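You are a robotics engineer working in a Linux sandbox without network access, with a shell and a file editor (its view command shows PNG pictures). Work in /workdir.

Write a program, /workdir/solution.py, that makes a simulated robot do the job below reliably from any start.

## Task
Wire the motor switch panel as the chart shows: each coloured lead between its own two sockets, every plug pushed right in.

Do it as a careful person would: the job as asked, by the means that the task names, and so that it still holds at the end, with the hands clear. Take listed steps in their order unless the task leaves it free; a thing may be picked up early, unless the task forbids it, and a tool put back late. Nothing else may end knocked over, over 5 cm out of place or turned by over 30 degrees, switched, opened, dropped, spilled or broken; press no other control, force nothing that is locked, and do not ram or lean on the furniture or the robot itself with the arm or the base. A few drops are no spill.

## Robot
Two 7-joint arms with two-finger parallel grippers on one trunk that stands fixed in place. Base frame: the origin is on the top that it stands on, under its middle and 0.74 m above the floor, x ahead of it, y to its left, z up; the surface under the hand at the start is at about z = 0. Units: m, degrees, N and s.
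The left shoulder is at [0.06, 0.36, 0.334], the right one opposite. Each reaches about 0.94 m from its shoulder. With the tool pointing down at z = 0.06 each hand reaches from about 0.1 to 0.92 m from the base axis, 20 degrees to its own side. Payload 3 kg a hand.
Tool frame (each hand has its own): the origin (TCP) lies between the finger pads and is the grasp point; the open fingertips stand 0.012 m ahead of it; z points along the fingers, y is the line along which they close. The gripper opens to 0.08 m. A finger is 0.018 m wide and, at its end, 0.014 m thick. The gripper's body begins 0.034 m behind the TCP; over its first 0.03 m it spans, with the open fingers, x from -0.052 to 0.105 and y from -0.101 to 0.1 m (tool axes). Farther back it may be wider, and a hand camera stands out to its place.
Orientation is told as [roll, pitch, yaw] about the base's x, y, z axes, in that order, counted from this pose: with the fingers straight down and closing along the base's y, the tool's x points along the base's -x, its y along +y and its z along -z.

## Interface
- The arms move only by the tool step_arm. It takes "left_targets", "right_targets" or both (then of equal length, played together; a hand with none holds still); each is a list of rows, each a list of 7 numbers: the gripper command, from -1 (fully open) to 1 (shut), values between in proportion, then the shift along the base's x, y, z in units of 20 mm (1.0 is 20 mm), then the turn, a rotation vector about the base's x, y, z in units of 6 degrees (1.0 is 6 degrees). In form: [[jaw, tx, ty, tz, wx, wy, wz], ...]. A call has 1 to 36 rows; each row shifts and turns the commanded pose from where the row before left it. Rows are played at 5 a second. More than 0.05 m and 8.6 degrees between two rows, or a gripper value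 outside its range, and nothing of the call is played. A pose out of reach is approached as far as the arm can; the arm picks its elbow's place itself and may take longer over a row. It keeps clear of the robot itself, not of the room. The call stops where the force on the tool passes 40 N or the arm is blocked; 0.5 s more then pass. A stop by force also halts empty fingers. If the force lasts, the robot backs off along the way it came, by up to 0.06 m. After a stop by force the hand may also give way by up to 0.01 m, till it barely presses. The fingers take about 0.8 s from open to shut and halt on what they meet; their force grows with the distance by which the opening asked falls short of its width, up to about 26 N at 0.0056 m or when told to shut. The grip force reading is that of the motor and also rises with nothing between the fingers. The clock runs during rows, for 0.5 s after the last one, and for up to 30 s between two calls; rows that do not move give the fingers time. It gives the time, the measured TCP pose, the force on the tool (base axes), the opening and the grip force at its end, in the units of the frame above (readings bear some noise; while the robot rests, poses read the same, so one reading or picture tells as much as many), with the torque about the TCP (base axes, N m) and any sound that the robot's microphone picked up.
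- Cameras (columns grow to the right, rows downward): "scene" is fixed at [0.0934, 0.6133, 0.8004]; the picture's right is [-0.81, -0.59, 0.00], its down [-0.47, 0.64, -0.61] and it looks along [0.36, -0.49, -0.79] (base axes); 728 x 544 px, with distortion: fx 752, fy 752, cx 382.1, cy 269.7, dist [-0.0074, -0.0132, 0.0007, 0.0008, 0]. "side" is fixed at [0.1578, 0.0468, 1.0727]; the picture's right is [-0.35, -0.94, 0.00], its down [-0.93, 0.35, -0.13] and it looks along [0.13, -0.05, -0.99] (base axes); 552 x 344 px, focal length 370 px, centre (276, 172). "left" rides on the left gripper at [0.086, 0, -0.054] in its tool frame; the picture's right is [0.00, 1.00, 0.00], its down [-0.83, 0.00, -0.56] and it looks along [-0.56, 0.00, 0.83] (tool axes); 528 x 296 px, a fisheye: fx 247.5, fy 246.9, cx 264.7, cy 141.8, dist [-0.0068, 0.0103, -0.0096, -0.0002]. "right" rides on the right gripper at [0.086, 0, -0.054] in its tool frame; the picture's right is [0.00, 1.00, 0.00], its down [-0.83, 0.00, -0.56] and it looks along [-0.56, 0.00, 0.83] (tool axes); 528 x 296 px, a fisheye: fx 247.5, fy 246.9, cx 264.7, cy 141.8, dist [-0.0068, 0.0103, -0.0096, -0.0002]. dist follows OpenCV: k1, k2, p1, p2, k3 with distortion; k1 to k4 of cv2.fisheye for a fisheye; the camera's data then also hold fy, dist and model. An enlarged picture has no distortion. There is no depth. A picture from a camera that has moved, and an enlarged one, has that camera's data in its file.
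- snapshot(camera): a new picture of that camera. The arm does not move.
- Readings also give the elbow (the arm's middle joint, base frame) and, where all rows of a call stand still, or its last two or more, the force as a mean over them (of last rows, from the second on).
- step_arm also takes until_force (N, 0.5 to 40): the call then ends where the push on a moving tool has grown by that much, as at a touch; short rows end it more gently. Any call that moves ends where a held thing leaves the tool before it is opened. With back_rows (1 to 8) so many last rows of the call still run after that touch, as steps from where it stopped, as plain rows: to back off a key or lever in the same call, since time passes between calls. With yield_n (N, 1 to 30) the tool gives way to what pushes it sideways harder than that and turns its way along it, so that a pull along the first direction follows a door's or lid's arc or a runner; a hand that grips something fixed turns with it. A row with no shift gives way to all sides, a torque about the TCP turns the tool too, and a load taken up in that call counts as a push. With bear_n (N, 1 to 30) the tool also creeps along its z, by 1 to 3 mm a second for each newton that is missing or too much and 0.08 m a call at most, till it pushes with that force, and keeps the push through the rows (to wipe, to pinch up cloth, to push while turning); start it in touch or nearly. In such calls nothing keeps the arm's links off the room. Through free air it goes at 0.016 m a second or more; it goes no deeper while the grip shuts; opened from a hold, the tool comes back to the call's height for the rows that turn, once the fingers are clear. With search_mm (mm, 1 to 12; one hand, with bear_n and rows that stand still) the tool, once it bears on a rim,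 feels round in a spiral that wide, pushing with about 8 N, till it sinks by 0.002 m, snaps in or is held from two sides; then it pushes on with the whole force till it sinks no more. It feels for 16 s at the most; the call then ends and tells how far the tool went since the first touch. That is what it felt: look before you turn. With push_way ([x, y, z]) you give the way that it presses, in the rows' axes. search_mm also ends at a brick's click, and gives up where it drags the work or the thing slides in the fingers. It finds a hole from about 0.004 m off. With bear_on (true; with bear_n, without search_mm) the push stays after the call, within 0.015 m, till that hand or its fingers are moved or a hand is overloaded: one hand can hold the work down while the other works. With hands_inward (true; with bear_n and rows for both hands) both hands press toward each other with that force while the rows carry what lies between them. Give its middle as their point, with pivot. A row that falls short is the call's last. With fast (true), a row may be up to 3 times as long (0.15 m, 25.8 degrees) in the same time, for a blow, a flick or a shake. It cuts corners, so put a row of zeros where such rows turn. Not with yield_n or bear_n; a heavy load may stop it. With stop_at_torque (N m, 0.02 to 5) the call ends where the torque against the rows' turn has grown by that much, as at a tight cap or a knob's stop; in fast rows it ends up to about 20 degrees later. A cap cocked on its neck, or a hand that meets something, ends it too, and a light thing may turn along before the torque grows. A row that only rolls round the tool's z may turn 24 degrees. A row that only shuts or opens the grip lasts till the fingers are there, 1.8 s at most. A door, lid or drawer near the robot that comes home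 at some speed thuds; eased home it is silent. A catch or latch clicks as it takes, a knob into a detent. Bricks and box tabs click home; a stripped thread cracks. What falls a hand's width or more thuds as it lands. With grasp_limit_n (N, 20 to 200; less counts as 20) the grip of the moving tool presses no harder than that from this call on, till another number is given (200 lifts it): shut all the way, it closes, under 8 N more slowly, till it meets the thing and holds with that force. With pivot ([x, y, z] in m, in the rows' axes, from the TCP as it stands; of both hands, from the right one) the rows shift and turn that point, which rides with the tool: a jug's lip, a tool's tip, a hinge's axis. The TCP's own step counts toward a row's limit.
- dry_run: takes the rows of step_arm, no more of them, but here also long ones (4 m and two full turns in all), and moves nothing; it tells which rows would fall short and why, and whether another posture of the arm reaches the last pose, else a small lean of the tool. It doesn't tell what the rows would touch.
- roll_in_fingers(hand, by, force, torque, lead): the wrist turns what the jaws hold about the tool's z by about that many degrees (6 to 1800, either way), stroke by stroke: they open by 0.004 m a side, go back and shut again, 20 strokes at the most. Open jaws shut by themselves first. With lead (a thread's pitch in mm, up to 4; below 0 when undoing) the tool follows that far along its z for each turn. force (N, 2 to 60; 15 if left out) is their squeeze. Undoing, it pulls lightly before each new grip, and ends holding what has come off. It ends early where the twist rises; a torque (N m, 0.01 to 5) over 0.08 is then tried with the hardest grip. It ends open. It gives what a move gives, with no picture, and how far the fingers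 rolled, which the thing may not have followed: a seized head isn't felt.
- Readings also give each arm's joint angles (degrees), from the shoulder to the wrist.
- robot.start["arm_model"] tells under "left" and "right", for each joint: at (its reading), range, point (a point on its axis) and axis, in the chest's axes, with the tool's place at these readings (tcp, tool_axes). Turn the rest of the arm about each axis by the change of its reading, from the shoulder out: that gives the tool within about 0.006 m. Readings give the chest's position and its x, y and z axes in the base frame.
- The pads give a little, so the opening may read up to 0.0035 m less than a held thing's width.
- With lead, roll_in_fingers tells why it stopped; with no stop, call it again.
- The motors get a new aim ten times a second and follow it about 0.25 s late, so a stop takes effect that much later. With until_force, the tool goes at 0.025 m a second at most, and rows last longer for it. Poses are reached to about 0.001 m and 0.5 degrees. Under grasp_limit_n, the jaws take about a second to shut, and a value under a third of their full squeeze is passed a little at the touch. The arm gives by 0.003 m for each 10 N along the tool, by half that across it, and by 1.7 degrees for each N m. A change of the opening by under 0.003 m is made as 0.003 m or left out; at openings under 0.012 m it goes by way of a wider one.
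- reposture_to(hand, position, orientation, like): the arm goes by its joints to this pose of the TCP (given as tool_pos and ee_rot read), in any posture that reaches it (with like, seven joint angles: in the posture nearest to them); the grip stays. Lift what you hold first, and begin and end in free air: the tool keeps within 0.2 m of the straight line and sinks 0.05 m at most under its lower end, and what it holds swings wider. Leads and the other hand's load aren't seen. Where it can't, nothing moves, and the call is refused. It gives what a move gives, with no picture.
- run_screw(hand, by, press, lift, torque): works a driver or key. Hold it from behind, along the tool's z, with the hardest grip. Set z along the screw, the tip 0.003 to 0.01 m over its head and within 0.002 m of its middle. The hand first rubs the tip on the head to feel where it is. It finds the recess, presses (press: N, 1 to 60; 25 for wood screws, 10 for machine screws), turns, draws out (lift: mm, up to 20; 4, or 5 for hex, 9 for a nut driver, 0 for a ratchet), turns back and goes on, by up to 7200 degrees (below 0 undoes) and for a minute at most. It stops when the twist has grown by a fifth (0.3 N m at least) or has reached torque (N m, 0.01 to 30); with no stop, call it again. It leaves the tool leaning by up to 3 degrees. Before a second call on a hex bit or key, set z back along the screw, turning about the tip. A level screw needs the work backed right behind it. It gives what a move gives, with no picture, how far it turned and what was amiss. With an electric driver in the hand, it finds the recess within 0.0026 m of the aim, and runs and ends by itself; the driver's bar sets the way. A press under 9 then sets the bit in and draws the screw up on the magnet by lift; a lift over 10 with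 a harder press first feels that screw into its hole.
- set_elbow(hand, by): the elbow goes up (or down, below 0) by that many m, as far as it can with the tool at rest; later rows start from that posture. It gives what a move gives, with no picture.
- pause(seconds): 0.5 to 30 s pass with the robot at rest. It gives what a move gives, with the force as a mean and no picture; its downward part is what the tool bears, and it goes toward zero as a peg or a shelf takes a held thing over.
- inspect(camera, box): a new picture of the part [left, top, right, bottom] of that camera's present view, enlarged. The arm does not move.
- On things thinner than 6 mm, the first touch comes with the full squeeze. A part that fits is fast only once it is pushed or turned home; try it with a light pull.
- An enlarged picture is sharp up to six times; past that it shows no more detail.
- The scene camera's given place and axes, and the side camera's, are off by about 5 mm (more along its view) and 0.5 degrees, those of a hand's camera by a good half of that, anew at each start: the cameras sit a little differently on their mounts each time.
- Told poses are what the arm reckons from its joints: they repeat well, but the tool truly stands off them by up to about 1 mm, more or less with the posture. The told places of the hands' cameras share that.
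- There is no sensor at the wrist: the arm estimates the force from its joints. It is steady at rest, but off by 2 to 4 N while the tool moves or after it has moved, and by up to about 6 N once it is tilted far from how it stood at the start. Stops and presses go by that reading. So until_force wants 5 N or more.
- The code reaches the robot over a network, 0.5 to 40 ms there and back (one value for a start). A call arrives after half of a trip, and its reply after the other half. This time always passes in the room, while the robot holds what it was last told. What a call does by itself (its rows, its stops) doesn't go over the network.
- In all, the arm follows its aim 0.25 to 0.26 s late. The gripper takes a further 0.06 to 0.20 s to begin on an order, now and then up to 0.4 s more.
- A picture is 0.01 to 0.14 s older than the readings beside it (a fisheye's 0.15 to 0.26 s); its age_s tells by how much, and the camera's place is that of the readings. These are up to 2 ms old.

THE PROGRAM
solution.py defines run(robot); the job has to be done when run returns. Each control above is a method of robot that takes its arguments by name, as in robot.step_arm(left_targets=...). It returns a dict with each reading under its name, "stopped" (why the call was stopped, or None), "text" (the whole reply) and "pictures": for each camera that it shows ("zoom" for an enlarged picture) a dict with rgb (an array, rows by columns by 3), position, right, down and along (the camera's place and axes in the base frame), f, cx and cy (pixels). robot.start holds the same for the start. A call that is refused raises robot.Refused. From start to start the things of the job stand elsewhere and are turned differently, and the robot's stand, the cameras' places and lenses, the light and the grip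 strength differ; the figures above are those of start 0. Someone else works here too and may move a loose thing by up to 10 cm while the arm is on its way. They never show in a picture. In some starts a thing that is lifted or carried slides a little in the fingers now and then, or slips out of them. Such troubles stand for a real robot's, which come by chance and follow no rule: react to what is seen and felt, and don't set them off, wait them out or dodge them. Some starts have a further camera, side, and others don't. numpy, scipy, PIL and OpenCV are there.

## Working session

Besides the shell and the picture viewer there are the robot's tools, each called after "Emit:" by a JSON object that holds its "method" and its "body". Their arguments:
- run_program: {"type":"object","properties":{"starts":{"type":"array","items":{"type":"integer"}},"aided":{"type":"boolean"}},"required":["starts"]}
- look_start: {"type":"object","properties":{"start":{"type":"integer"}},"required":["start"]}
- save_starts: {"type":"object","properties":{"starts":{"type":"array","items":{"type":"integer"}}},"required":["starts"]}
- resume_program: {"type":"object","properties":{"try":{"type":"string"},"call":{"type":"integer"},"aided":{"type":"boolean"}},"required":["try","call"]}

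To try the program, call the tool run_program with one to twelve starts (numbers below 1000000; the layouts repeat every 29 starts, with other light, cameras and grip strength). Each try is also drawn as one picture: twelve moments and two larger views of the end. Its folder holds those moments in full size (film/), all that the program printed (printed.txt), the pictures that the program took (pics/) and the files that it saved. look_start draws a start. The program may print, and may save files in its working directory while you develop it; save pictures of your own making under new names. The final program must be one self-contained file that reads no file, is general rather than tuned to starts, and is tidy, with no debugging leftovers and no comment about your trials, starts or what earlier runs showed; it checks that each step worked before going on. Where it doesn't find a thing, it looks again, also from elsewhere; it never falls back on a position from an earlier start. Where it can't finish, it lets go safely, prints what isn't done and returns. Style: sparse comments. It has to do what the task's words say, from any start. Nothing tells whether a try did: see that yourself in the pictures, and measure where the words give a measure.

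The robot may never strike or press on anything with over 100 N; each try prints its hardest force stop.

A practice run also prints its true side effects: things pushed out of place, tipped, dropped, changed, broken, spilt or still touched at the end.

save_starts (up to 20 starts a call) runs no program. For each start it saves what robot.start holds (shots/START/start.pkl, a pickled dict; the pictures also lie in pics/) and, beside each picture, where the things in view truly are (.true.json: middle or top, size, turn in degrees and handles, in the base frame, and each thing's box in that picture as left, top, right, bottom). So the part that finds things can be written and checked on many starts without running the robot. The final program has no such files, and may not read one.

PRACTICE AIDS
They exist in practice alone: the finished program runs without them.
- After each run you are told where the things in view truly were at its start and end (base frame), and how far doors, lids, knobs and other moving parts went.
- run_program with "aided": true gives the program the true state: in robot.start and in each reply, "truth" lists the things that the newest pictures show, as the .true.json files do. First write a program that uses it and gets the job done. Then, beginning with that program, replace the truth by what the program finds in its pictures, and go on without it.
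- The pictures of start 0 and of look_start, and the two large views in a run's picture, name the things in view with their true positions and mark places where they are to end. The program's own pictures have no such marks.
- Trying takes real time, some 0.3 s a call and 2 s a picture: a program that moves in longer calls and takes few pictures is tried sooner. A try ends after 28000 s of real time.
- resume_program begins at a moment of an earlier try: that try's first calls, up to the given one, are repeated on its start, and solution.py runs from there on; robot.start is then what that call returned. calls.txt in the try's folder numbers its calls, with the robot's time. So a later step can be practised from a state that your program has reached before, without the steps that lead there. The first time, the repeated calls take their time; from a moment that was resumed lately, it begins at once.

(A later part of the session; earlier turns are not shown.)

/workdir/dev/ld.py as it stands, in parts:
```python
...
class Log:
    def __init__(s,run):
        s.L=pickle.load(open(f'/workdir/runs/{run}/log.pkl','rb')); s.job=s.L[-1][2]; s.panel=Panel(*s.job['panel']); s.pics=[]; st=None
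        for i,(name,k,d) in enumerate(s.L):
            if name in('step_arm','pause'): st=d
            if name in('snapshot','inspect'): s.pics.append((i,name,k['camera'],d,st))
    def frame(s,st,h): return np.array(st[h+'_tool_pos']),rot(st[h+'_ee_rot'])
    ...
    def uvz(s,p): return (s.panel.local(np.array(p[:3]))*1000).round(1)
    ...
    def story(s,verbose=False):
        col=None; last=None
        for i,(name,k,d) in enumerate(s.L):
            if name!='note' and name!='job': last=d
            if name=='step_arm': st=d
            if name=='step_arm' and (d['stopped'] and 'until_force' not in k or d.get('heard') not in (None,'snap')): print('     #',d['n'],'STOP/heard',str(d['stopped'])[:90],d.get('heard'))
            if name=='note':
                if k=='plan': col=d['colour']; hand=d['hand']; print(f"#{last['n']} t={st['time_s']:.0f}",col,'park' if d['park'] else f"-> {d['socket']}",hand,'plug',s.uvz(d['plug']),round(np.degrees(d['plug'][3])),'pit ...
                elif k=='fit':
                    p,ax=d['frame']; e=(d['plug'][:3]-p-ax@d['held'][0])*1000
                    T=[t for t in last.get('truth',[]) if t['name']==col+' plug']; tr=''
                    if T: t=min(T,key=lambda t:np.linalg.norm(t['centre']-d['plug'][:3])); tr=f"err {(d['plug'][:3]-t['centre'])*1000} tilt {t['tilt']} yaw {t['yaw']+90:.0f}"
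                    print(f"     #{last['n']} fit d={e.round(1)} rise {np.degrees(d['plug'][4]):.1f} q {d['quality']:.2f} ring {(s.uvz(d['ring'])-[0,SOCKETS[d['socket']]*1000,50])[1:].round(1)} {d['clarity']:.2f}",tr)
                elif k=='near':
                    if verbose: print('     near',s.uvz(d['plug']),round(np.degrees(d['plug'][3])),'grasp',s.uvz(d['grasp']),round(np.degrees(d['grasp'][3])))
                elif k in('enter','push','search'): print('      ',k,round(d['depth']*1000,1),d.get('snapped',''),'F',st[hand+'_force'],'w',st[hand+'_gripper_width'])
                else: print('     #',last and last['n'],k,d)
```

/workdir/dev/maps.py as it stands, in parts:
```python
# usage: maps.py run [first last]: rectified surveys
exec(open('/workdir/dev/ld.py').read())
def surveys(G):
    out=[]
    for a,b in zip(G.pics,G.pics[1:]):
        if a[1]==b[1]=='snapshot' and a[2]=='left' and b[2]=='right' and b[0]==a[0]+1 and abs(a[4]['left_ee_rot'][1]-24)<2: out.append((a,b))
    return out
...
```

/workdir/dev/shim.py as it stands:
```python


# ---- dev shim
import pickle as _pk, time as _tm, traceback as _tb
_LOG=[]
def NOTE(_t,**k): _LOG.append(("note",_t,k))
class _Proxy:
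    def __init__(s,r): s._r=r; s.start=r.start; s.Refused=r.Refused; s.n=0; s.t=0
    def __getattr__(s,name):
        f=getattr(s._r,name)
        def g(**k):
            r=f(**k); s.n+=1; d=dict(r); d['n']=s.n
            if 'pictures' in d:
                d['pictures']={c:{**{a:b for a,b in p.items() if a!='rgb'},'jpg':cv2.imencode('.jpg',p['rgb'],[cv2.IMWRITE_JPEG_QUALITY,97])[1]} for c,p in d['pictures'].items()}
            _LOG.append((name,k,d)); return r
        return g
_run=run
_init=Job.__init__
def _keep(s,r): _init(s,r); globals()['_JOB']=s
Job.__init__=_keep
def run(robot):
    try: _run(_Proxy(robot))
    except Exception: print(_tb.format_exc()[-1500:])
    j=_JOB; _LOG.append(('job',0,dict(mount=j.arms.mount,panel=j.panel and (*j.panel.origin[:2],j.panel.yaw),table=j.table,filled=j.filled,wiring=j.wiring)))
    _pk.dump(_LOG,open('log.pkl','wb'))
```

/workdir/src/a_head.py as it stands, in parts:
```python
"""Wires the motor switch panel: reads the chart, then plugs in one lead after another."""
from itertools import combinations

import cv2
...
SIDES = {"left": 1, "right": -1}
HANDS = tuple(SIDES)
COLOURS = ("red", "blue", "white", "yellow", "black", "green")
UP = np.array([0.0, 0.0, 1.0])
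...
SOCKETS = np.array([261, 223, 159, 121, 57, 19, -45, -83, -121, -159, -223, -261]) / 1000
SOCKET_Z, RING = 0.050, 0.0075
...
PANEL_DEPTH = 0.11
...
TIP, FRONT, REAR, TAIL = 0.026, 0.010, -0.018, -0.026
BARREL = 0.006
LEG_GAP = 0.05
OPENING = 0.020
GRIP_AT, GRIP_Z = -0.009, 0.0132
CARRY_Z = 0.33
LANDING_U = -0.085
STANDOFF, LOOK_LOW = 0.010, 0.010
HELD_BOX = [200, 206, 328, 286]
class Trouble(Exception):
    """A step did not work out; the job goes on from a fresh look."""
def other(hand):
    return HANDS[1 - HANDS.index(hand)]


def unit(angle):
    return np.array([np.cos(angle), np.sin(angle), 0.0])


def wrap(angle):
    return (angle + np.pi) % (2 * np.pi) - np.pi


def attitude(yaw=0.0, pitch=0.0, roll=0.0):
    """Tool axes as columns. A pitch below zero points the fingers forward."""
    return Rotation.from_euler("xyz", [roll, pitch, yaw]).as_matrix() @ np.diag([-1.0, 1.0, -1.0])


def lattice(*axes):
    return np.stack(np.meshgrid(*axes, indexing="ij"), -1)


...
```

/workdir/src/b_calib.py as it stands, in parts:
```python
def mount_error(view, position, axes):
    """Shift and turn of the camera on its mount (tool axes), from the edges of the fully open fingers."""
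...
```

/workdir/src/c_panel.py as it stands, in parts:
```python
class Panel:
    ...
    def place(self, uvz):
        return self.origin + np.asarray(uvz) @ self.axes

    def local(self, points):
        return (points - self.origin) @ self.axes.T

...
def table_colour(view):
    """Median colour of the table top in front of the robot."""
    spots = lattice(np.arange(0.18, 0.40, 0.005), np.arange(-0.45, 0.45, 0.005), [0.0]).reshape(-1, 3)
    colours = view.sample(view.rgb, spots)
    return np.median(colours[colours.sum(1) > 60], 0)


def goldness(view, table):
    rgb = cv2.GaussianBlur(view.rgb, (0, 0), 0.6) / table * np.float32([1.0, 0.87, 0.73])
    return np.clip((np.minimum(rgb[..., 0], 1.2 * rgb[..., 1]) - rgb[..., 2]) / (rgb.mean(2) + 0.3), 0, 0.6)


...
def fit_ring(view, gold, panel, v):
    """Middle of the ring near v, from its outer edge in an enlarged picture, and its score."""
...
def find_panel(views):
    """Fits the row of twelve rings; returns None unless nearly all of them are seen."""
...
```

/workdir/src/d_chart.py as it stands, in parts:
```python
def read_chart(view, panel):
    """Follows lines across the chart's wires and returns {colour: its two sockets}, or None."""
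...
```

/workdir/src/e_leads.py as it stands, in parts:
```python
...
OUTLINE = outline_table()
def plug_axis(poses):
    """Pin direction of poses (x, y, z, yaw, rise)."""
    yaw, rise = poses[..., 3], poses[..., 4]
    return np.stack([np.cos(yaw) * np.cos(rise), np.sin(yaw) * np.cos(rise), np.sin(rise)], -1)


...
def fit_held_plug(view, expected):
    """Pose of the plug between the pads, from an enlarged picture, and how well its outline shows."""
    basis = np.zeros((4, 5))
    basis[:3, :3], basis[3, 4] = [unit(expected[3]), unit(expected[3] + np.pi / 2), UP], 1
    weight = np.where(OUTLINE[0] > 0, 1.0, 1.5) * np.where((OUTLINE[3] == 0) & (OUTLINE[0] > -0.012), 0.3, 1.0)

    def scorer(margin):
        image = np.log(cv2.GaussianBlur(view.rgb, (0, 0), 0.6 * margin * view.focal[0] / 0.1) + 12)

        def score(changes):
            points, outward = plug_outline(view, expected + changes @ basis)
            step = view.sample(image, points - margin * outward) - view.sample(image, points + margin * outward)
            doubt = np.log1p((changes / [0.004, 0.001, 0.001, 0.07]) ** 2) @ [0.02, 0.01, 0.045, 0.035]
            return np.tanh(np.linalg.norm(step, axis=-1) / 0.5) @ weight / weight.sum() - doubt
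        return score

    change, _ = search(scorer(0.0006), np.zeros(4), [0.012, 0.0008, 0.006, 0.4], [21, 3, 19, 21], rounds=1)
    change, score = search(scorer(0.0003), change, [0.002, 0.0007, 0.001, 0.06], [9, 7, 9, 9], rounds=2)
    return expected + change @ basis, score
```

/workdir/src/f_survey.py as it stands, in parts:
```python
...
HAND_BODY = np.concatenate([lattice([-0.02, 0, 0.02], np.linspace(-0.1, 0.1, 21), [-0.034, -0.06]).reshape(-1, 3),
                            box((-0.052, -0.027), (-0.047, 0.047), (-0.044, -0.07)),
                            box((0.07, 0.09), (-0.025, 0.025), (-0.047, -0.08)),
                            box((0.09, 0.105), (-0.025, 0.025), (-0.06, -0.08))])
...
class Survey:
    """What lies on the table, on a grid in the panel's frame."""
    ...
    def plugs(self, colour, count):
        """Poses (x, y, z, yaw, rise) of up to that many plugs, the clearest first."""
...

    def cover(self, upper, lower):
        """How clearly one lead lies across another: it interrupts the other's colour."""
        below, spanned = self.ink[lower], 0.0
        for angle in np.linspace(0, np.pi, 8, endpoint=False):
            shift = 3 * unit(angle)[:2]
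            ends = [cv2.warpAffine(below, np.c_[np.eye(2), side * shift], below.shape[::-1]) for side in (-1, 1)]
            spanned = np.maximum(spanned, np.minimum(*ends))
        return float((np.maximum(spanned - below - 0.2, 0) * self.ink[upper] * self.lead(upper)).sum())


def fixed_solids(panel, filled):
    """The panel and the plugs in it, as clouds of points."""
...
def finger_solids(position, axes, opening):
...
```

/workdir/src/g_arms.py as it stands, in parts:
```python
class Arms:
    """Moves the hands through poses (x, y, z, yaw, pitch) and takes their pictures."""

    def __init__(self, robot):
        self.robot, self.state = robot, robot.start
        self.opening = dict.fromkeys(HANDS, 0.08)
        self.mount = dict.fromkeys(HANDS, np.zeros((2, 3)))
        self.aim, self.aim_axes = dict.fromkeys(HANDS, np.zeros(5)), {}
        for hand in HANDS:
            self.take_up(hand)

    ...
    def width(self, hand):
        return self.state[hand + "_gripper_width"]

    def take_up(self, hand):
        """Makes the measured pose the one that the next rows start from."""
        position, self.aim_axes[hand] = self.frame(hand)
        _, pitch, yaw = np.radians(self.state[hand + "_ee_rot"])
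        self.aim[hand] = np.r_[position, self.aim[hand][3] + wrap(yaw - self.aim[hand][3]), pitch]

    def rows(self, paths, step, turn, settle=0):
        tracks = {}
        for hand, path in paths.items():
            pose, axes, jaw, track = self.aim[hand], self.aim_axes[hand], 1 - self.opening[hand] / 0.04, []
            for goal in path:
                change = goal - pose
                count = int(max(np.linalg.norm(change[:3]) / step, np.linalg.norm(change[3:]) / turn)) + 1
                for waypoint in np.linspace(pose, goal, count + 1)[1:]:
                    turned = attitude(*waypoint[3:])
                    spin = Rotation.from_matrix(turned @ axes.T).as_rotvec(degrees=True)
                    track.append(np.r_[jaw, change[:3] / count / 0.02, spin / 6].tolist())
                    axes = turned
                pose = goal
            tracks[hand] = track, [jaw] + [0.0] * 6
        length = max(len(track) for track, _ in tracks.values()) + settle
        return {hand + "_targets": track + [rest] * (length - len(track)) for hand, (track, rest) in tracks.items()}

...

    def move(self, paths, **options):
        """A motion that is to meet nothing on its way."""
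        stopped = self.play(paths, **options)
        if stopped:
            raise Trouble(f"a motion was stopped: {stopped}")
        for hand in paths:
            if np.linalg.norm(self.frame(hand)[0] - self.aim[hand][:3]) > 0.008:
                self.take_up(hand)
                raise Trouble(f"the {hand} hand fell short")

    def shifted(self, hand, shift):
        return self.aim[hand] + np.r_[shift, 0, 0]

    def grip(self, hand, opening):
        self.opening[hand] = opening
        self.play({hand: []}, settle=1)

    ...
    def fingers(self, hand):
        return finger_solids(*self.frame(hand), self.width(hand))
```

```bash
cd /workdir; python3 - <<'E'
def sub(f,a,b):
    s=open(f).read(); assert s.count(a)==1,(f,a,s.count(a)); open(f,'w').write(s.replace(a,b))
sub('src/e_leads.py',"weight = np.where(OUTLINE[0] > 0, 1.0, 1.5) * np.where((OUTLINE[3] == 0) & (OUTLINE[0] > -0.012), 0.3, 1.0)","weight = np.where((OUTLINE[3] == 0) & (OUTLINE[0] > -0.012), 0.2, 1.0)")
sub('src/e_leads.py',"axis=-1) / 0.5) @ weight","axis=-1) / 0.35) @ weight")
sub('src/e_leads.py',"[0.02, 0.01, 0.045, 0.035]","[0.02, 0.01, 0.045, 0.025]")

sub('src/a_head.py','''CARRY_Z = 0.33
LANDING_U = -0.085
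''','''CARRY_Z = 0.335
SHOULDER = np.array([0.06, 0.36])
EASY_POSTURE = [0, -20, 0, 145, 0, 75, 0]
''')
sub('src/a_head.py',"from itertools import combinations\n","from collections import Counter, namedtuple\nfrom itertools import combinations, product\n")

# survey: cable spots
sub('src/f_survey.py','''    def cover(self''','''    def cable_spots(self, colour):
        """Stretches of free cable behind the plugs, as poses of a plug that would be gripped there."""
        ink = self.ink[colour] * self.lead(colour)
        thick = cv2.GaussianBlur(ink, (0, 0), 2.2)
        ends, spots = self.panel.place(self.grid[thick > 0.85 * thick.max()]), self.panel.place(self.grid[ink > 0.7])
        if not len(spots):
            return []
        yaws = np.linspace(-np.pi, np.pi, 36, endpoint=False)
        along = np.array([unit(yaw) for yaw in yaws])[:, None]
        line = spots[:, None, None] + np.linspace(-0.012, 0.012, 7)[:, None] * along
        aside = 0.007 * np.cross(UP, along)
        ridge = (self.at(ink, line) - self.at(ink, line + aside) - self.at(ink, line - aside)).mean(-1)
        found = []
        for i in np.argsort(-ridge.max(1)):
            to_end = min(ends - spots[i], key=np.linalg.norm)
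            yaw = yaws[np.argmax(ridge[i] + 0.01 * np.sign(along[:, 0] @ to_end))]
            middle = spots[i] - GRIP_AT * unit(yaw)
            if ridge[i].max() > 0.5 and 0.022 < np.linalg.norm(to_end) < 0.09:
                if all(np.linalg.norm(middle[:2] - pose[:2]) > 0.015 for pose in found):
                    found.append(np.r_[middle[:2], BARREL, yaw, 0])
        return found

    def cover(self''')

# arms
s=open('src/g_arms.py').read()
a=s.index("    def rows("); b=s.index("    def move(")
s=s[:a]+'''    def rows(self, paths, step, turn, settle=0, smooth=1):
        """Rows for step_arm. smooth spreads each change of speed over that many rows."""
        tracks = {}
        for hand, path in paths.items():
            poses, jaw = [self.aim[hand]], 1 - self.opening[hand] / 0.04
            for goal in path:
                change = goal - poses[-1]
                count = int(max(np.linalg.norm(change[:3]) / step, np.linalg.norm(change[3:]) / turn)) + 1
                poses += list(np.linspace(poses[-1], goal, count + 1)[1:])
            poses = np.pad(poses, ((smooth - 1, smooth - 1), (0, 0)), "edge")
            poses = np.lib.stride_tricks.sliding_window_view(poses, smooth, 0).mean(-1)
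            axes = [self.aim_axes[hand]] + [attitude(*pose[3:]) for pose in poses[1:]]
            spins = [Rotation.from_matrix(b @ a.T).as_rotvec(degrees=True) for a, b in zip(axes, axes[1:])]
            tracks[hand] = [np.r_[jaw, shift / 0.02, spin / 6].tolist()
                            for shift, spin in zip(np.diff(poses[:, :3], axis=0), spins)], [jaw] + [0.0] * 6
        length = max(len(track) for track, _ in tracks.values()) + settle
        return {hand + "_targets": track + [rest] * (length - len(track)) for hand, (track, rest) in tracks.items()}

    def can_reach(self, paths):
        try:
            return "every row is in reach" in self.robot.dry_run(**self.rows(paths, 0.2, 1.0))["text"]
        except self.robot.Refused:
            return False

    def note(self, state):
        self.state = state
        self.sounds.update(sound for sound in ("snap", "pop") if sound in str(state.get("heard")))

    def play(self, paths, step=0.045, settle=0, smooth=1, **options):
        """Returns why the motion was stopped, or None."""
        rows = self.rows(paths, step, 0.12, settle, smooth)
        for first in range(0, max(map(len, rows.values())), 36):
            self.note(self.robot.step_arm(**{key: track[first:first + 36] for key, track in rows.items()}, **options))
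            if self.state["stopped"] or "out of reach" in self.state["text"]:
                for hand in paths:
                    self.take_up(hand)
                return self.state["stopped"] or "out of reach"
        for hand, path in paths.items():
            if len(path):
                self.aim[hand], self.aim_axes[hand] = path[-1], attitude(*path[-1][3:])
        return None

    def untwist(self, hand):
        """Brings an arm whose elbow has wandered back into an easy posture; only in free air."""
        joints = self.state[hand + "_joint angles"]
        if self.aim[hand][2] > 0.25 and max(abs(joints[2]), abs(joints[4])) > 45:
            try:
                self.note(self.robot.reposture_to(hand=hand, position=self.state[hand + "_tool_pos"],
                                                  orientation=self.state[hand + "_ee_rot"], like=EASY_POSTURE))
            except self.robot.Refused:
                return
            self.take_up(hand)

'''+s[b:]
s=s.replace('''        self.robot, self.state = robot, robot.start
''','''        self.robot, self.state, self.sounds = robot, robot.start, set()
''')
s=s.replace('''class Arms:''','''def stretch(hand, pose):
    """Level distance from the shoulder to the wrist."""
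    return np.linalg.norm(pose[:2] + 0.2 * np.sin(pose[4]) * unit(pose[3])[:2] - SHOULDER * [1, SIDES[hand]])


def strain(hand, poses):
    """Zero in the middle of the arm's reach, 2 at its limits, infinite well past them."""
    radii = np.array([stretch(hand, pose) for pose in poses])
    nearest = min(radius for radius, pose in zip(radii, poses) if pose[2] < 0.25)
    excess = max(0.0, (0.34 - nearest) / 0.08, (radii.max() - 0.72) / 0.06)
    return 2 * excess ** 2 if excess < 1.5 else np.inf


def eased(hand, pose):
    """The pose, leant just enough to keep the wrist off the shoulder."""
    leant = [pose + [0, 0, 0, 0, lean] for lean in np.outer(np.arange(0, 0.41, 0.05), [1, -1]).ravel()]
    return max((p for p in leant if abs(p[4]) < 0.36), key=lambda p: min(stretch(hand, p), 0.285), default=pose)


class Arms:''')
open('src/g_arms.py','w').write(s)
E
rm src/h_job.py
cat > src/h_plan.py <<'E'
# kind tells what is gripped: a loose "plug", the "cable", or a plug that is "seated" in the socket source.
Hold = namedtuple("Hold", "kind pose side source")
Move = namedtuple("Move", "hand colour hold grasp goal socket")


class Planner:
    """Decides which lead to take next, by what, with which hand, and where to."""

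    def __init__(self, panel, wiring):
        self.panel, self.wiring = panel, wiring
        self.filled = {}
        self.tries = Counter()
        self.misses = []

    def free_sockets(self, colour):
        return [socket for socket in self.wiring[colour] if socket not in self.filled]

    def span(self, colour):
        return SOCKETS[self.wiring[colour]][::-1]

    def is_long(self, colour):
        return np.ptp(self.span(colour)) > 0.2

    def lane_cost(self, colour, v):
        """How much a plug laid down at v would come to lie on other leads that are already wired."""
        cost = 0.0
        for socket, wired in self.filled.items():
            low, high = (SOCKETS[socket],) * 2 if self.is_long(wired) else self.span(wired)
            cost = max(cost, (wired != colour) * (1 - max(low - v, v - high, 0) / 0.045))
        return cost

    def blockers(self, survey, colour):
        """Loose leads where this one is to be laid, or on top of it."""
        low, high = self.span(colour)
        zone = survey.zone((-0.17, 0), (low - 0.035, high + 0.035))
        if not self.is_long(colour):
            lanes = [v + side * LEG_GAP for v in (low, high) for side in (-1, 1)]
            lane = min(lanes, key=lambda v: self.lane_cost(colour, v) + 0.2 * (not low < v < high))
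            zone |= survey.zone((-0.2, 0), (min(low, lane) - 0.03, max(high, lane) + 0.03))
        loose = [c for c in COLOURS if c != colour and len(self.free_sockets(c)) == 2 and self.tries[c, "park"] < 4]
        return [c for c in loose if (survey.lead(c) & zone).sum() > 12 or survey.cover(c, colour) > 1.0]

    def agenda(self, survey):
        """Leads that could be taken now, the best first, and whether each only has to be put out of the way."""
        todo = sorted((c for c in COLOURS if self.free_sockets(c)),
                      key=lambda c: (not self.is_long(c), np.abs(self.span(c)).max()))
        ready = [c for c in todo if len(self.free_sockets(c)) == 1]
        for i, colour in enumerate(todo):
            low, high = self.span(colour)
            waits = any(self.is_long(c) or (self.span(c)[0] < high and self.span(c)[1] > low) for c in todo[:i])
            if colour not in ready and not waits and not self.blockers(survey, colour):
                ready.append(colour)
        blockers = self.blockers(survey, todo[0])
        order = sorted(blockers, key=lambda b: sum(survey.cover(c, b) for c in blockers if c != b))
        return [(c, False) for c in ready] + [(c, True) for c in order]

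    def hand_is_clear(self, pose):
        """Whether the gripper's body stays off the table, the panel and the plugs in it."""
        u, v, z = self.panel.local(pose[:3] + HAND_BODY @ attitude(*pose[3:]).T).T
        height = np.where((u > -0.003) & (u < PANEL_DEPTH) & (np.abs(v) < 0.3), 0.085, 0.016)
        height[(u > 0.025) & (u < PANEL_DEPTH) & (v < -0.19) & (v > -0.3)] = 0.132
        for socket in self.filled:
            height[(u > -0.031) & (u < -0.003) & (np.abs(v - SOCKETS[socket]) < 0.01)] = 0.057
        return bool((z > height).all())

    def crowding(self, survey, colour, hold):
        """Area (mm2) of other things where the fingers are to come down."""
        spots = lattice(GRIP_AT + np.linspace(-0.011, 0.011, 12), np.arange(-0.025, 0.026, 0.002)).reshape(-1, 2)
        points = hold.pose[:3] + spots @ [unit(hold.pose[3]), unit(hold.pose[3] + np.pi / 2)]
        beside = np.abs(spots[:, 1]) > (0.012 if hold.kind == "plug" else 0.008)
        ink = [survey.at(survey.ink[c] * survey.lead(c), points) * (c != colour or beside) for c in COLOURS]
        return 4 * np.max(ink, 0).sum()

    def clear_grasp(self, plug, pitch):
        """A grasp with room for the hand, or None. Near the panel the hand stays squarer to it than the plug."""
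        for slack, back in product(np.arange(0, 0.55, 0.1), (0.0, 0.003)):
            pose = grasp_pose(plug, pitch) - np.r_[back * unit(plug[3]), 0, 0]
            pose[3] -= np.clip(wrap(plug[3] - self.panel.yaw), -slack, slack)
            if self.hand_is_clear(pose):
                return pose
        return None

    def carry_legs(self, move, grasp):
        """Stretches from the grasp to the goal. A loose lead is lifted clear, touches down with its
        far plug and is drawn backwards, so that this plug comes to lie flat beside the held one."""
        def at(u, v, z):
            return eased(move.hand, self.panel.pose(u, v, z, grasp[4]))

        (u0, v0, _), (u1, v1, _) = self.panel.local(np.array([grasp[:3], move.goal[:3]]))
        last = [move.goal + [0, 0, 0.02 * (move.socket is None), 0, 0]]
        if self.is_long(move.colour) or (move.hold.kind == "plug" and len(self.free_sockets(move.colour)) == 1):
            return [[np.r_[grasp[:2], 0.05, grasp[3:]], at(min(u0, -0.065), v0, 0.085),
                     at(min(u1, -0.065), v1, 0.085)] + last]
        land, lane = u1 + 0.05, v1 + 0.02 * move.hold.side
        transfer = [at(0, v0, CARRY_Z)] * int(u0 > 0) + [at(0, lane, CARRY_Z)] * int(land > 0.02)
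        return [[np.r_[grasp[:2], 0.06, grasp[3:]], eased(move.hand, np.r_[grasp[:2], 0.2, grasp[3:]]),
                 at(max(u0, -0.07), v0, CARRY_Z)],
                transfer + [at(land, lane, CARRY_Z)],
                [at(land, lane, 0.255), at(land - 0.053, lane, 0.19), at(land - 0.105, v1, 0.06)] + last]

    def holds(self, survey, colour):
        """Places to take a lead by, each with its cost."""
        free = self.free_sockets(colour)
        found = [(0, "plug", pose, None) for pose in survey.plugs(colour, len(free))]
        if len(free) == 2 or self.is_long(colour):
            found += [(9, "cable", pose, None) for pose in survey.cable_spots(colour)]
        else:
            found += [(8, "seated", self.panel.pose(-FRONT, SOCKETS[socket], SOCKET_Z), socket)
                      for socket in self.wiring[colour] if socket in self.filled]
        lead, holds = self.panel.place(survey.grid[survey.lead(colour)]), []
        for cost, kind, pose, source in found:
            side = 1 if ((lead - pose[:3]) @ unit(pose[3] + np.pi / 2)).sum() > 0 else -1
            hold = Hold(kind, np.r_[pose[:3], wrap(pose[3]), 0], side, source)
            cost += 4 * sum(np.linalg.norm(pose[:3] - miss) < 0.015 for miss in self.misses)
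            cost += 2 * self.tries[colour, kind] if kind != "plug" else 0
            holds.append((cost + (kind != "seated") * self.crowding(survey, colour, hold) / 25, hold))
        return sorted(holds, key=lambda item: item[0])[:5]

    def parking_goals(self, survey, colour, hold):
        """Free places beside the panel, as (cost, u, v, None); the long lead is only drawn back."""
        u0, v0, _ = self.panel.local(hold.pose[:3])
        if self.is_long(colour):
            return [(0, min(u0 - 0.04, -0.13) if u0 > -0.17 else -0.11, v0, None)]
        free = np.maximum(survey.bare, ndimage.binary_dilation(survey.lead(colour), iterations=3))
        goals = []
        for hand, sign in SIDES.items():
            later = min(strain(hand, [self.panel.pose(-0.045, v, SOCKET_Z)]) for v in self.span(colour))
            later += min(strain(hand, [self.panel.pose(-0.045, max(self.span(colour), key=abs), SOCKET_Z)]), 5)
            spots = []
            for u, v in product((-0.1, -0.04, 0.02, 0.08), sign * np.arange(0.38, 0.66, 0.03)):
                vs = (v - hold.side * 0.045, v + hold.side * (LEG_GAP + 0.05))
                if 0.36 < np.abs(vs).min() and np.abs(vs).max() < survey.VS[-1]:
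                    litter = 1 - free[survey.zone((u - 0.18, u + 0.04), vs)].mean()
                    cost = 300 * litter + abs(v - v0) + 2 * abs(u + 0.04) + min(later, 6)
                    spots.append((cost, strain(hand, [self.panel.pose(u - 0.03, v, 0.06)]), u, v))
            spots.sort(key=lambda spot: spot[0] + spot[1])
            goals += [(cost, u, v, None) for cost, _, u, v in spots[:3] if cost < 15]
        return goals

    def socket_goals(self, colour, hold):
        """Sockets for this plug, as (cost, u, v, socket)."""
        v0 = self.panel.local(hold.pose[:3])[1]
        sockets = [s for s in self.wiring[colour] if s not in self.filled or s == hold.source]
        goals = []
        for socket in sockets:
            crossed = hold.side * (SOCKETS[sockets].mean() - SOCKETS[socket]) < 0
            if len(sockets) == 1:
                cost = 0
            elif self.is_long(colour):
                cost = 20 * crossed + 25 * abs(SOCKETS[socket] - v0) * (abs(SOCKETS[socket] - v0) < 0.2)
            else:
                cost = 1.5 * crossed + 7 * self.lane_cost(colour, SOCKETS[socket] + hold.side * LEG_GAP)
            goals.append((cost, -TIP - STANDOFF, SOCKETS[socket], socket))
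        return goals

    def moves(self, survey, colour, park):
        """Ways to get on with this lead that leave room for the hand, as (cost, move), the cheapest first."""
        options = []
        for base, hold in self.holds(survey, colour):
            goals = [] if park or hold.kind == "cable" else self.socket_goals(colour, hold)
            if hold.kind == "cable" or (hold.kind == "plug" and len(self.free_sockets(colour)) == 2):
                detour = 0 if park else 6 + 4 * self.tries[colour, "park"]
                goals += [(cost + detour, *rest) for cost, *rest in self.parking_goals(survey, colour, hold)]
            for pitch, extra in ((0.0, 0.0), (-0.13, 0.4), (-0.25, 0.8), (-0.32, 2.5), (0.2, 1.5)):
                grasp = self.clear_grasp(hold.pose, pitch)
                if grasp is None:
                    continue
                extra += 6 * abs(grasp[3] - hold.pose[3])
                extra += 2 * (not self.hand_is_clear(grasp + np.r_[0.006 * self.panel.inward, 0, 0]))
                for cost, u, v, socket in goals:
                    if socket is None:
                        goal = end = grasp_pose(self.panel.pose(u, v, BARREL + 0.001), pitch)
                    else:
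                        goal = grasp_pose(self.panel.pose(u, v, SOCKET_Z - LOOK_LOW), pitch)
                        end = grasp_pose(self.panel.pose(0.005 - FRONT, v, SOCKET_Z), pitch)
                    if not self.hand_is_clear(end):
                        continue
                    for hand, turns in product(HANDS, {0, -int(np.sign(grasp[3])) * int(abs(grasp[3]) > 1.5)}):
                        move = Move(hand, colour, hold, grasp + [0, 0, 0, 2 * np.pi * turns, 0], goal, socket)
                        effort = strain(hand, [move.grasp, goal, end, goal + [0.05, 0, CARRY_Z, 0, 0]])
                        effort += max(0.0, -SIDES[hand] * grasp[1], -SIDES[hand] * goal[1]) + abs(turns)
                        options.append((base + cost + extra + effort, move))
        return sorted((option for option in options if option[0] < np.inf), key=lambda option: option[0])


def grasp_pose(plug, pitch):
    rise = GRIP_Z - BARREL + 0.007 * abs(pitch)
    return np.r_[plug[:3] + (GRIP_AT + rise * np.tan(pitch)) * unit(plug[3]) + rise * UP, plug[3], pitch]


def look_pose(hand, grasp):
    return eased(hand, np.r_[grasp[:2] - 0.01 * unit(grasp[3])[:2], 0.105, grasp[3], 0.0])


def aside(hand):
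    return np.array([0.32, SIDES[hand] * 0.64, CARRY_Z, 0.0, 0.0])


E
cat > src/i_job.py <<'E'
class Job:
    def __init__(self, robot):
        self.arms = Arms(robot)
        self.panel, self.planner = None, None
        self.table = {}

    def calibrate(self):
        arms, best = self.arms, dict.fromkeys(HANDS, (0.0,))
        for x, pitch in ((0.37, 0.25), (0.40, 0.55), (0.34, 0.0)):
            arms.move({hand: [np.array([x, side * 0.24, 0.27, 0, pitch])] for hand, side in SIDES.items()}, settle=2)
            for hand in HANDS:
                view = arms.view(hand)
                *error, quality = mount_error(view, *arms.frame(hand))
                best[hand] = max(best[hand], (quality, error), key=lambda item: item[0])
                self.table[hand] = table_colour(view)
            if min(item[0] for item in best.values()) > 0.5:
                arms.mount = {hand: np.array(best[hand][1]) for hand in HANDS}
                return
        raise Trouble("the hand cameras could not be calibrated")

    def locate_panel(self):
        views = []
        for x, y in ((0.35, 0.0), (0.35, 0.14), (0.35, -0.14), (0.42, 0.0)):
            self.arms.move({hand: [eased(hand, np.array([x, y + side * 0.19, 0.17, 0, -0.14]))]
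                            for hand, side in SIDES.items()}, settle=2)
            views += [self.arms.view(hand) for hand in HANDS]
            self.panel = find_panel(views)
            if self.panel:
                return
        raise Trouble("the panel's sockets were not found")

    def locate_chart(self):
        self.arms.opening = dict.fromkeys(HANDS, OPENING)
        for hand, u, v, z in (("right", -0.02, -0.06, 0.27), ("left", -0.02, 0.08, 0.27), ("right", 0.0, -0.2, 0.3),
                              ("left", 0.0, 0.2, 0.3), ("right", -0.08, 0.0, 0.32)):
            self.arms.play({hand: [self.panel.pose(u, v, z, -0.55)], other(hand): [aside(other(hand))]}, settle=2)
            wiring = read_chart(self.arms.view(hand), self.panel)
            if wiring:
                self.planner = Planner(self.panel, wiring)
                return
        raise Trouble("the chart could not be read")

    def look(self, hands):
        hidden = fixed_solids(self.panel, self.planner.filled) + [s for hand in hands for s in self.arms.fingers(hand)]
        return Survey(self.panel, [self.arms.view(hand) for hand in hands], hidden)

    def rise_to(self, poses):
        """Takes both hands straight up out of the leads, then to these poses."""
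        arms, paths = self.arms, {}
        for hand, pose in poses.items():
            low = arms.aim[hand][2] < 0.14
            paths[hand] = [eased(hand, arms.shifted(hand, (0.15 - arms.aim[hand][2]) * UP))] * int(low) + [pose]
        if arms.play(paths, settle=2):
            for hand in HANDS:
                arms.play({hand: [arms.shifted(hand, max(0.3 - arms.aim[hand][2], 0) * UP)]})
                arms.untwist(hand)
            arms.move({hand: [pose] for hand, pose in poses.items()}, settle=2)

    def survey(self, attempt=0):
        """Looks down on the whole table with both hands; later attempts stand elsewhere."""
        du, spread, z = ((0, 0.25, 0.30), (0.07, 0.36, 0.30), (-0.02, 0.17, 0.34))[attempt % 3]
        u = max(-0.07, 0.35 - self.panel.origin[0]) + du
        self.rise_to({hand: self.panel.pose(u, side * spread, z, 0.42) for hand, side in SIDES.items()})
        survey = self.look(HANDS)
        for hand in HANDS:
            self.arms.untwist(hand)
        return survey

    def approach(self, move):
        above = look_pose(move.hand, move.grasp)
        return {move.hand: [above + [0, 0, 0.08, 0, 0], above], other(move.hand): [aside(other(move.hand))]}

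    def choose(self, survey, attempt):
        """The cheapest move that the arms can reach. Other leads get their turn once attempts keep failing."""
        for colour, park in self.planner.agenda(survey)[:1 + attempt // 2]:
            for cost, move in self.planner.moves(survey, colour, park)[:50]:
                paths = self.approach(move)
                paths[move.hand] += [move.grasp] + sum(self.planner.carry_legs(move, move.grasp), []) + [move.goal]
                if self.arms.can_reach(paths):
                    NOTE('plan', colour=colour, park=move.socket is None, hand=move.hand, plug=move.hold.pose, grasp=move.grasp, goal=move.goal, socket=move.socket, kind=move.hold.kind, side=move.hold.side, cost=cost)
                    return move
        raise Trouble("no lead is in sight and in reach")

    def look_closer(self, move):
        """The pose of what is to be gripped, seen from right above it."""
        known = move.hold.pose.copy()
        if move.hold.kind != "seated":
            near = self.look([move.hand])
            poses = near.plugs(move.colour, 3) if move.hold.kind == "plug" else near.cable_spots(move.colour)
            poses = [p for p in poses if np.linalg.norm(p[:2] - known[:2]) < 0.02 and abs(wrap(p[3] - known[3])) < 0.6]
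            if not poses:
                raise Trouble(f"the {move.colour} lead is no longer where it was")
            known = min(poses, key=lambda p: np.linalg.norm(p[:2] - known[:2]))
        known[3] = move.grasp[3] + wrap(known[3] - move.grasp[3])
        return known

    def pick(self, move):
        """Takes the lead; returns the plug's middle and direction in tool axes."""
        arms, hand = self.arms, move.hand
        arms.move(self.approach(move), settle=2)
        plug = self.look_closer(move)
        grasp = self.planner.clear_grasp(plug, move.grasp[4])
        if grasp is None:
            raise Trouble(f"there is no room for the hand at the {move.colour} lead")
        NOTE('near', plug=plug, grasp=grasp)
        arms.opening[hand] = OPENING + 0.02 * abs(grasp[3] - plug[3])
        arms.move({hand: [grasp + [0, 0, 0.045, 0, 0], grasp + [0, 0, 0.017, 0, 0]]}, step=0.025)
        error = arms.aim[hand][:3] - arms.frame(hand)[0]
        arms.play({hand: [grasp + np.r_[error, 0, 0]]}, step=0.005, until_force=10)
        if arms.frame(hand)[0][2] > grasp[2] + 0.003:
            raise Trouble(f"the fingers met something beside the {move.colour} lead")
        arms.grip(hand, 0.0)
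        self.check_grip(move)
        position, axes = arms.frame(hand)
        return [1, 0, 1] * (np.array([plug[:3] - position, unit(arms.aim[hand][3])]) @ axes)

    def check_grip(self, move):
        low, high = (0.0015, 0.008) if move.hold.kind == "cable" else (0.009, 0.013)
        if not low < self.arms.width(move.hand) < high:
            raise Trouble(f"the {move.colour} lead is not between the pads")

    def unplug(self, move):
        self.arms.sounds.clear()
        self.arms.move({move.hand: [self.arms.shifted(move.hand, -0.035 * self.panel.inward)]}, step=0.006)
        if "pop" in self.arms.sounds or self.arms.width(move.hand) > 0.009:
            del self.planner.filled[move.hold.source]
        self.arms.sounds.clear()
        self.check_grip(move)

    def line_up(self, move, held):
        """Measures plug and ring in one picture and brings the pin before the hole; returns the new held."""
        arms, panel, hand = self.arms, self.panel, move.hand
        view = arms.view(hand, HELD_BOX)
        position, axes = arms.frame(hand)
        direction = axes @ held[1]
        plug, quality = fit_held_plug(view, np.r_[position + axes @ held[0], np.arctan2(direction[1], direction[0]),
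                                                  np.arcsin(direction[2])])
        ring, clarity = fit_ring(view, goldness(view, self.table[hand]), panel, SOCKETS[move.socket])
        NOTE('fit', hand=hand, colour=move.colour, socket=move.socket, plug=plug, quality=quality, ring=ring, clarity=clarity, held=held, frame=(position, axes))
        held = np.array([plug[:3] - position, plug_axis(plug)]) @ axes
        tip = held[0] + TIP * held[1]

        def pose(depth, pitch):
            return np.r_[ring + depth * panel.inward - attitude(panel.yaw, pitch) @ tip, panel.yaw, pitch]

        level = arms.aim[hand][4] + plug[4]
        pitches = [p for p in level + np.arange(-0.12, 0.13, 0.02) if self.planner.hand_is_clear(pose(TIP - FRONT, p))]
        if quality < 0.2 or clarity < 0.08 or not pitches:
            raise Trouble(f"the {move.colour} plug cannot be lined up with its socket")
        arms.move({hand: [pose(-0.004, min(pitches, key=lambda p: abs(p - level)))]}, step=0.01, settle=1)
        position, axes = arms.frame(hand)
        error = ring - position - axes @ tip
        error -= (error @ panel.inward) * panel.inward
        if np.linalg.norm(error) > 0.0004:
            arms.move({hand: [arms.shifted(hand, error)]})
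        return held

    def push_home(self, hand, held):
        """Pushes the pin in, feeling for the hole if need be; returns whether the plug snapped home."""
        arms, inward = self.arms, self.panel.inward

        def depth():
            position, axes = arms.frame(hand)
            return self.panel.local(position + axes @ (held[0] + TIP * held[1]))[0]

        def aim_at(wanted, **options):
            lead = (arms.aim[hand][:3] - arms.frame(hand)[0]) @ inward
            arms.play({hand: [arms.shifted(hand, (wanted - depth() - lead) * inward)]}, step=0.004, **options)

        arms.sounds.discard("snap")
        aim_at(0.011, settle=1, until_force=13)
        NOTE('enter', depth=depth())
        if depth() < 0.005:
            arms.play({hand: []}, settle=5, bear_n=14, search_mm=5, push_way=inward.tolist())
            arms.take_up(hand)
            NOTE('search', depth=depth())
        for excess in (0.010, 0.014, 0.019):
            if depth() > 0.005 and "snap" not in arms.sounds:
                aim_at(TIP - FRONT + excess, settle=1, until_force=36)
                NOTE('push', depth=depth(), snapped="snap" in arms.sounds)
        home = "snap" in arms.sounds
        aim_at(depth() - 0.001 if home else -0.008)
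        return home

    def insert(self, move, held):
        for _ in range(2):
            self.check_grip(move)
            held = self.line_up(move, held)
            if self.push_home(move.hand, held):
                self.planner.filled[move.socket] = move.colour
                return
            self.arms.move({move.hand: [move.goal]}, step=0.01, settle=2)
        raise Trouble(f"the {move.colour} plug did not go home")

    def let_go(self, hand):
        self.arms.grip(hand, OPENING)
        self.arms.play({hand: [self.arms.shifted(hand, 0.035 * UP)]}, step=0.018)

    def carry_out(self, move):
        arms, planner, hand = self.arms, self.planner, move.hand
        planner.misses.append(move.hold.pose[:3])
        held = self.pick(move)
        planner.tries.update([(move.colour, move.hold.kind)] + [(move.colour, "park")] * (move.socket is None))
        if move.hold.kind == "seated":
            self.unplug(move)
        *legs, last = planner.carry_legs(move, arms.aim[hand])
        for leg in legs:
            arms.move({hand: leg}, step=0.04, smooth=5)
            self.check_grip(move)
        arms.move({hand: last}, step=0.025, settle=0 if move.socket is None else 2)
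        if move.socket is None:
            self.check_grip(move)
            arms.play({hand: [move.goal]}, step=0.005, until_force=6)
        else:
            self.insert(move, held)
        self.let_go(hand)
        planner.misses.pop()

    def recover(self):
        """Sets down whatever is held, in front of the panel, and opens the hands."""
        arms = self.arms
        for hand in HANDS:
            arms.take_up(hand)
            u, v, z = self.panel.local(arms.aim[hand][:3])
            if arms.opening[hand] == 0 and arms.width(hand) > 0.0015 and z > 0.03:
                arms.untwist(hand)
                for spot in product((min(u, -0.11), -0.075), (v, v - 0.06, v + 0.06, 0.0)):
                    path = [eased(hand, self.panel.pose(*at, arms.aim[hand][4]))
                            for at in ((spot[0], v, z), (*spot, max(z, 0.085)), (*spot, 0.04))]
                    if arms.can_reach({hand: path}):
                        arms.play({hand: path}, step=0.025)
                        arms.play({hand: [arms.shifted(hand, -0.022 * UP)]}, step=0.005, until_force=6)
                        break
            if arms.opening[hand] == 0:
                self.let_go(hand)

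    def work(self):
        self.calibrate()
        self.locate_panel()
        self.locate_chart()
        failures = 0
        for _ in range(60):
            if len(self.planner.filled) == len(SOCKETS) or failures > 5:
                break
            try:
                self.carry_out(self.choose(self.survey(failures), failures))
                failures = 0
            except Trouble as trouble:
                print("Trying again:", trouble)
                NOTE('trouble', text=str(trouble))
                failures += 1
                self.recover()
        self.rise_to({hand: self.panel.pose(0.03, side * 0.17, 0.2, 0.42) for hand, side in SIDES.items()})
        self.look(HANDS)
        self.survey()


def run(robot):
    job = Job(robot)
    try:
        job.work()
    except Trouble as trouble:
        print("Giving up:", trouble)
    print(len(job.planner.filled), "plugs in")
E
python3 - <<'E'
def sub(f,a,b):
    s=open(f).read(); assert s.count(a)==1,(f,a,s.count(a)); open(f,'w').write(s.replace(a,b))
sub('/workdir/dev/shim.py',"filled=j.filled,wiring=j.wiring","filled=j.planner and j.planner.filled,wiring=j.planner and j.planner.wiring")
sub('/workdir/dev/ld.py',"""'goal',s.uvz(d['goal']).round(0))""","""'goal',s.uvz(d['goal']).round(0),d.get('kind'),'side',d.get('side'),'cost',round(d.get('cost',0),1))""")
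sub('/workdir/dev/ld.py',"if name in('step_arm','pause'): st=d","if name in('step_arm','pause','reposture_to'): st=d")
E
cat > dev/t_plan.py <<'E'
# usage: t_plan.py run:index ... : planner options on a logged survey
exec(open('/workdir/dev/maps.py').read().split("if __name__")[0])
def state(G,a):
    filled={}; cur=None
    for name,k,d in G.L[:a[0]]:
        if name=='note' and k=='plan':
            cur=d
            if d.get('kind')=='seated': filled={s:c for s,c in filled.items() if c!=d['colour']}
        if name=='note' and k=='push' and d['snapped']: filled[cur['socket']]=cur['colour']
    return filled
def survey_of(G,ps):
    f=state(G,ps[0]); hidden=fixed_solids(G.panel,f)
    for p in ps: hidden+=finger_solids(*G.frame(p[4],p[2]),p[4][p[2]+'_gripper_width'])
    pl=Planner(G.panel,G.job['wiring']); pl.filled=f
    return Survey(G.panel,[G.view(p) for p in ps],hidden),pl
if __name__=='__main__':
  for arg in sys.argv[1:]:
    run,_,sel=arg.partition(':'); G=Log(run); sv,pl=survey_of(G,surveys(G)[int(sel)]); t=time.time()
    ag=pl.agenda(sv); M=pl.moves(sv,*ag[0]); print(arg,pl.filled,ag,len(M),f'{time.time()-t:.1f}s')
    print('   holds',[(round(c,1),h.kind,G.uvz(h.pose)[:2].round().tolist(),round(np.degrees(h.pose[3]))) for c,h in pl.holds(sv,ag[0][0])])
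    for c,m in M[:3]: print('  ',round(c,1),m.hand,m.hold.kind,G.uvz(m.hold.pose),'side',m.hold.side,'yaw',round(np.degrees(m.grasp[3])),'pitch',m.grasp[4],'->',m.socket,G.uvz(m.goal)); pl.carry_legs(m,m.grasp)
E
python3 dev/t_plan.py 012_start0:0 012_start0:2 012_start0:4 012_start0:-3 012_start4:-3 012_start5:-3 012_start7:-1 012_start16:-1 012_start16:2 013_start1:0 | sed 's/np.float64//g'
```

```text
012_start0:0 {} [('yellow', True), ('green', True)] 147 0.9s
   holds [(np.float32(0.0), 'plug', [-79.0, 248.0], 1), (np.float32(0.0), 'plug', [-79.0, 294.0], -1), (np.float32(9.0), 'cable', [-111.0, 250.0], 0), (np.float32(9.0), 'cable', [-127.0, 250.0], 0), (np.float32(9.0), 'cable', [-111.0, 296.0], 0)]
   0.7 left plug [-78.7 248.    6. ] side 1 yaw 1 pitch 0.0 -> None [-49.  530.   14.2]
   0.7 left plug [-78.7 248.    6. ] side 1 yaw 1 pitch 0.0 -> None [-49.  560.   14.2]
   0.8 left plug [-78.7 248.    6. ] side 1 yaw 1 pitch 0.0 -> None [ 11.  500.   14.2]
012_start0:2 {} [('blue', False)] 84 0.6s
   holds [(np.float32(0.0), 'plug', [-49.0, 107.0], -9), (np.float32(0.0), 'plug', [-85.0, -105.0], -7), (np.float32(9.0), 'cable', [-81.0, 112.0], -10), (np.float32(9.0), 'cable', [-101.0, 116.0], -10), (np.float32(9.0), 'cable', [-139.0, -98.0], -10)]
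   0.5 right plug [ -85. -105.    6.] side 1 yaw -7 pitch 0.0 -> 7 [-45.  -83.   47.2]
   0.7 left plug [ -85. -105.    6.] side 1 yaw -7 pitch 0.0 -> 7 [-45.  -83.   47.2]
   1.0 right plug [ -85. -105.    6.] side 1 yaw -7 pitch -0.13 -> 7 [-46.1 -83.   48.1]
012_start0:4 {7: 'blue', 1: 'blue'} [('yellow', False), ('white', False), ('red', False)] 71 1.0s
   holds [(np.float32(0.2), 'plug', [-41.0, 531.0], -2), (np.float32(2.7), 'plug', [-85.0, 455.0], -29), (np.float32(9.1), 'cable', [-134.0, 479.0], -20), (np.float32(10.7), 'cable', [-110.0, 468.0], -30)]
   0.2 left plug [-40.7 531.4   6. ] side -1 yaw -2 pitch 0.0 -> 5 [-45.   19.   47.2]
   0.7 left plug [-40.7 531.4   6. ] side -1 yaw -2 pitch -0.13 -> 5 [-46.1  19.   48.1]
   1.5 left plug [-40.7 531.4   6. ] side -1 yaw -2 pitch -0.25 -> 5 [-47.3  19.   49. ]
012_start0:-3 {7: 'blue', 1: 'blue', 5: 'yellow', 6: 'yellow', 3: 'white'} [('white', False), ('red', False)] 25 0.4s
   holds [(np.float32(8.0), 'seated', [-10.0, 121.0], 0), (np.float32(8.2), 'plug', [-333.0, 351.0], -82)]
   8.0 left seated [-10. 121.  50.] side -1 yaw 0 pitch 0.0 -> 3 [-45.  121.   47.2]
   8.1 right seated [-10. 121.  50.] side -1 yaw 0 pitch 0.0 -> 3 [-45.  121.   47.2]
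   8.4 left seated [-10. 121.  50.] side -1 yaw 0 pitch -0.13 -> 3 [-46.1 121.   48.1]
012_start4:-3 {7: 'blue', 1: 'blue', 6: 'yellow'} [('yellow', False), ('white', False), ('black', False), ('red', False)] 22 0.7s
   holds [(np.float32(0.5), 'plug', [-27.0, -2.0], -3), (np.float32(8.0), 'seated', [-10.0, -45.0], 0)]
   5.0 right plug [-27.   -2.3   6. ] side -1 yaw -3 pitch -0.32 -> 5 [-48.1  19.   49.4]
   5.0 left plug [-27.   -2.3   6. ] side -1 yaw -3 pitch -0.32 -> 5 [-48.1  19.   49.4]
   8.0 right seated [-10. -45.  50.] side 1 yaw 0 pitch 0.0 -> 6 [-45.  -45.   47.2]
012_start5:-3 {7: 'blue', 1: 'blue', 5: 'yellow', 6: 'yellow', 3: 'white'} [('white', False), ('red', False)] 30 0.5s
   holds [(np.float32(1.4), 'plug', [-88.0, 46.0], -53), (np.float32(8.0), 'seated', [-10.0, 121.0], 0)]
   5.8 left plug [-88.4  46.3   6. ] side -1 yaw -30 pitch 0.0 -> 4 [-45.   57.   47.2]
   5.9 right plug [-88.4  46.3   6. ] side -1 yaw -30 pitch 0.0 -> 4 [-45.   57.   47.2]
   6.0 left plug [-88.4  46.3   6. ] side -1 yaw -36 pitch -0.25 -> 4 [-47.3  57.   49. ]
012_start7:-1 {7: 'blue', 1: 'blue'} [('yellow', False), ('white', False), ('black', False)] 76 1.0s
   holds [(np.float32(3.6), 'plug', [-98.0, 199.0], -89), (np.float32(8.1), 'plug', [-113.0, 180.0], -59), (np.float32(9.0), 'cable', [-144.0, 232.0], -60), (np.float32(9.0), 'cable', [-98.0, 221.0], -80), (np.float32(9.0), 'cable', [-136.0, 216.0], -60)]
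   9.1 right plug [-113.4  180.4    6. ] side 1 yaw -59 pitch -0.25 -> 6 [-47.3 -45.   49. ]
   9.3 right plug [-113.4  180.4    6. ] side 1 yaw -53 pitch -0.13 -> 6 [-46.1 -45.   48.1]
   9.7 right plug [-98. 199.   6.] side -1 yaw -60 pitch -0.25 -> 5 [-47.3  19.   49. ]
012_start16:-1 {1: 'blue'} [('blue', False)] 46 0.5s
   holds [(np.float32(0.0), 'plug', [-61.0, -101.0], -51), (np.float32(9.0), 'cable', [-94.0, -61.0], -50), (np.float32(9.0), 'cable', [-82.0, -75.0], -50), (np.float32(9.0), 'cable', [-118.0, -35.0], -50), (np.float32(9.0), 'cable', [-104.0, -49.0], -50)]
   4.6 right plug [ -61.3 -101.     6. ] side 1 yaw -34 pitch -0.25 -> 7 [-47.3 -83.   49. ]
   4.7 left plug [ -61.3 -101.     6. ] side 1 yaw -34 pitch -0.25 -> 7 [-47.3 -83.   49. ]
   4.8 right plug [ -61.3 -101.     6. ] side 1 yaw -29 pitch -0.13 -> 7 [-46.1 -83.   48.1]
012_start16:2 {} [('blue', False)] 84 0.6s
   holds [(np.float32(0.0), 'plug', [-63.0, 101.0], -10), (np.float32(0.0), 'plug', [-50.0, -111.0], -8), (np.float32(9.0), 'cable', [-81.0, -106.0], 0), (np.float32(9.0), 'cable', [-119.0, 110.0], -10), (np.float32(9.0), 'cable', [-97.0, -106.0], -10)]
   1.5 right plug [ -50.  -111.3    6. ] side 1 yaw -8 pitch -0.25 -> 7 [-47.3 -83.   49. ]
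   1.7 left plug [ -50.  -111.3    6. ] side 1 yaw -8 pitch -0.25 -> 7 [-47.3 -83.   49. ]
   2.7 right plug [ -50.  -111.3    6. ] side 1 yaw -8 pitch 0.0 -> 7 [-45.  -83.   47.2]
013_start1:0 {} [('yellow', True), ('green', True)] 114 0.8s
   holds [(np.float32(0.0), 'plug', [-86.0, 245.0], -10), (np.float32(0.0), 'plug', [-78.0, 289.0], -12), (np.float32(9.0), 'cable', [-143.0, 256.0], 0), (np.float32(9.0), 'cable', [-127.0, 252.0], -10), (np.float32(9.0), 'cable', [-109.0, 296.0], -10)]
   1.0 right plug [-86.  244.7   6. ] side 1 yaw -10 pitch 0.0 -> None [ -49.  -590.    14.2]
   1.1 right plug [-86.  244.7   6. ] side 1 yaw -10 pitch 0.0 -> None [ -49.  -620.    14.2]
   1.1 right plug [-78.3 289.3   6. ] side -1 yaw -12 pitch 0.0 -> None [ -49.  -560.    14.2]
```

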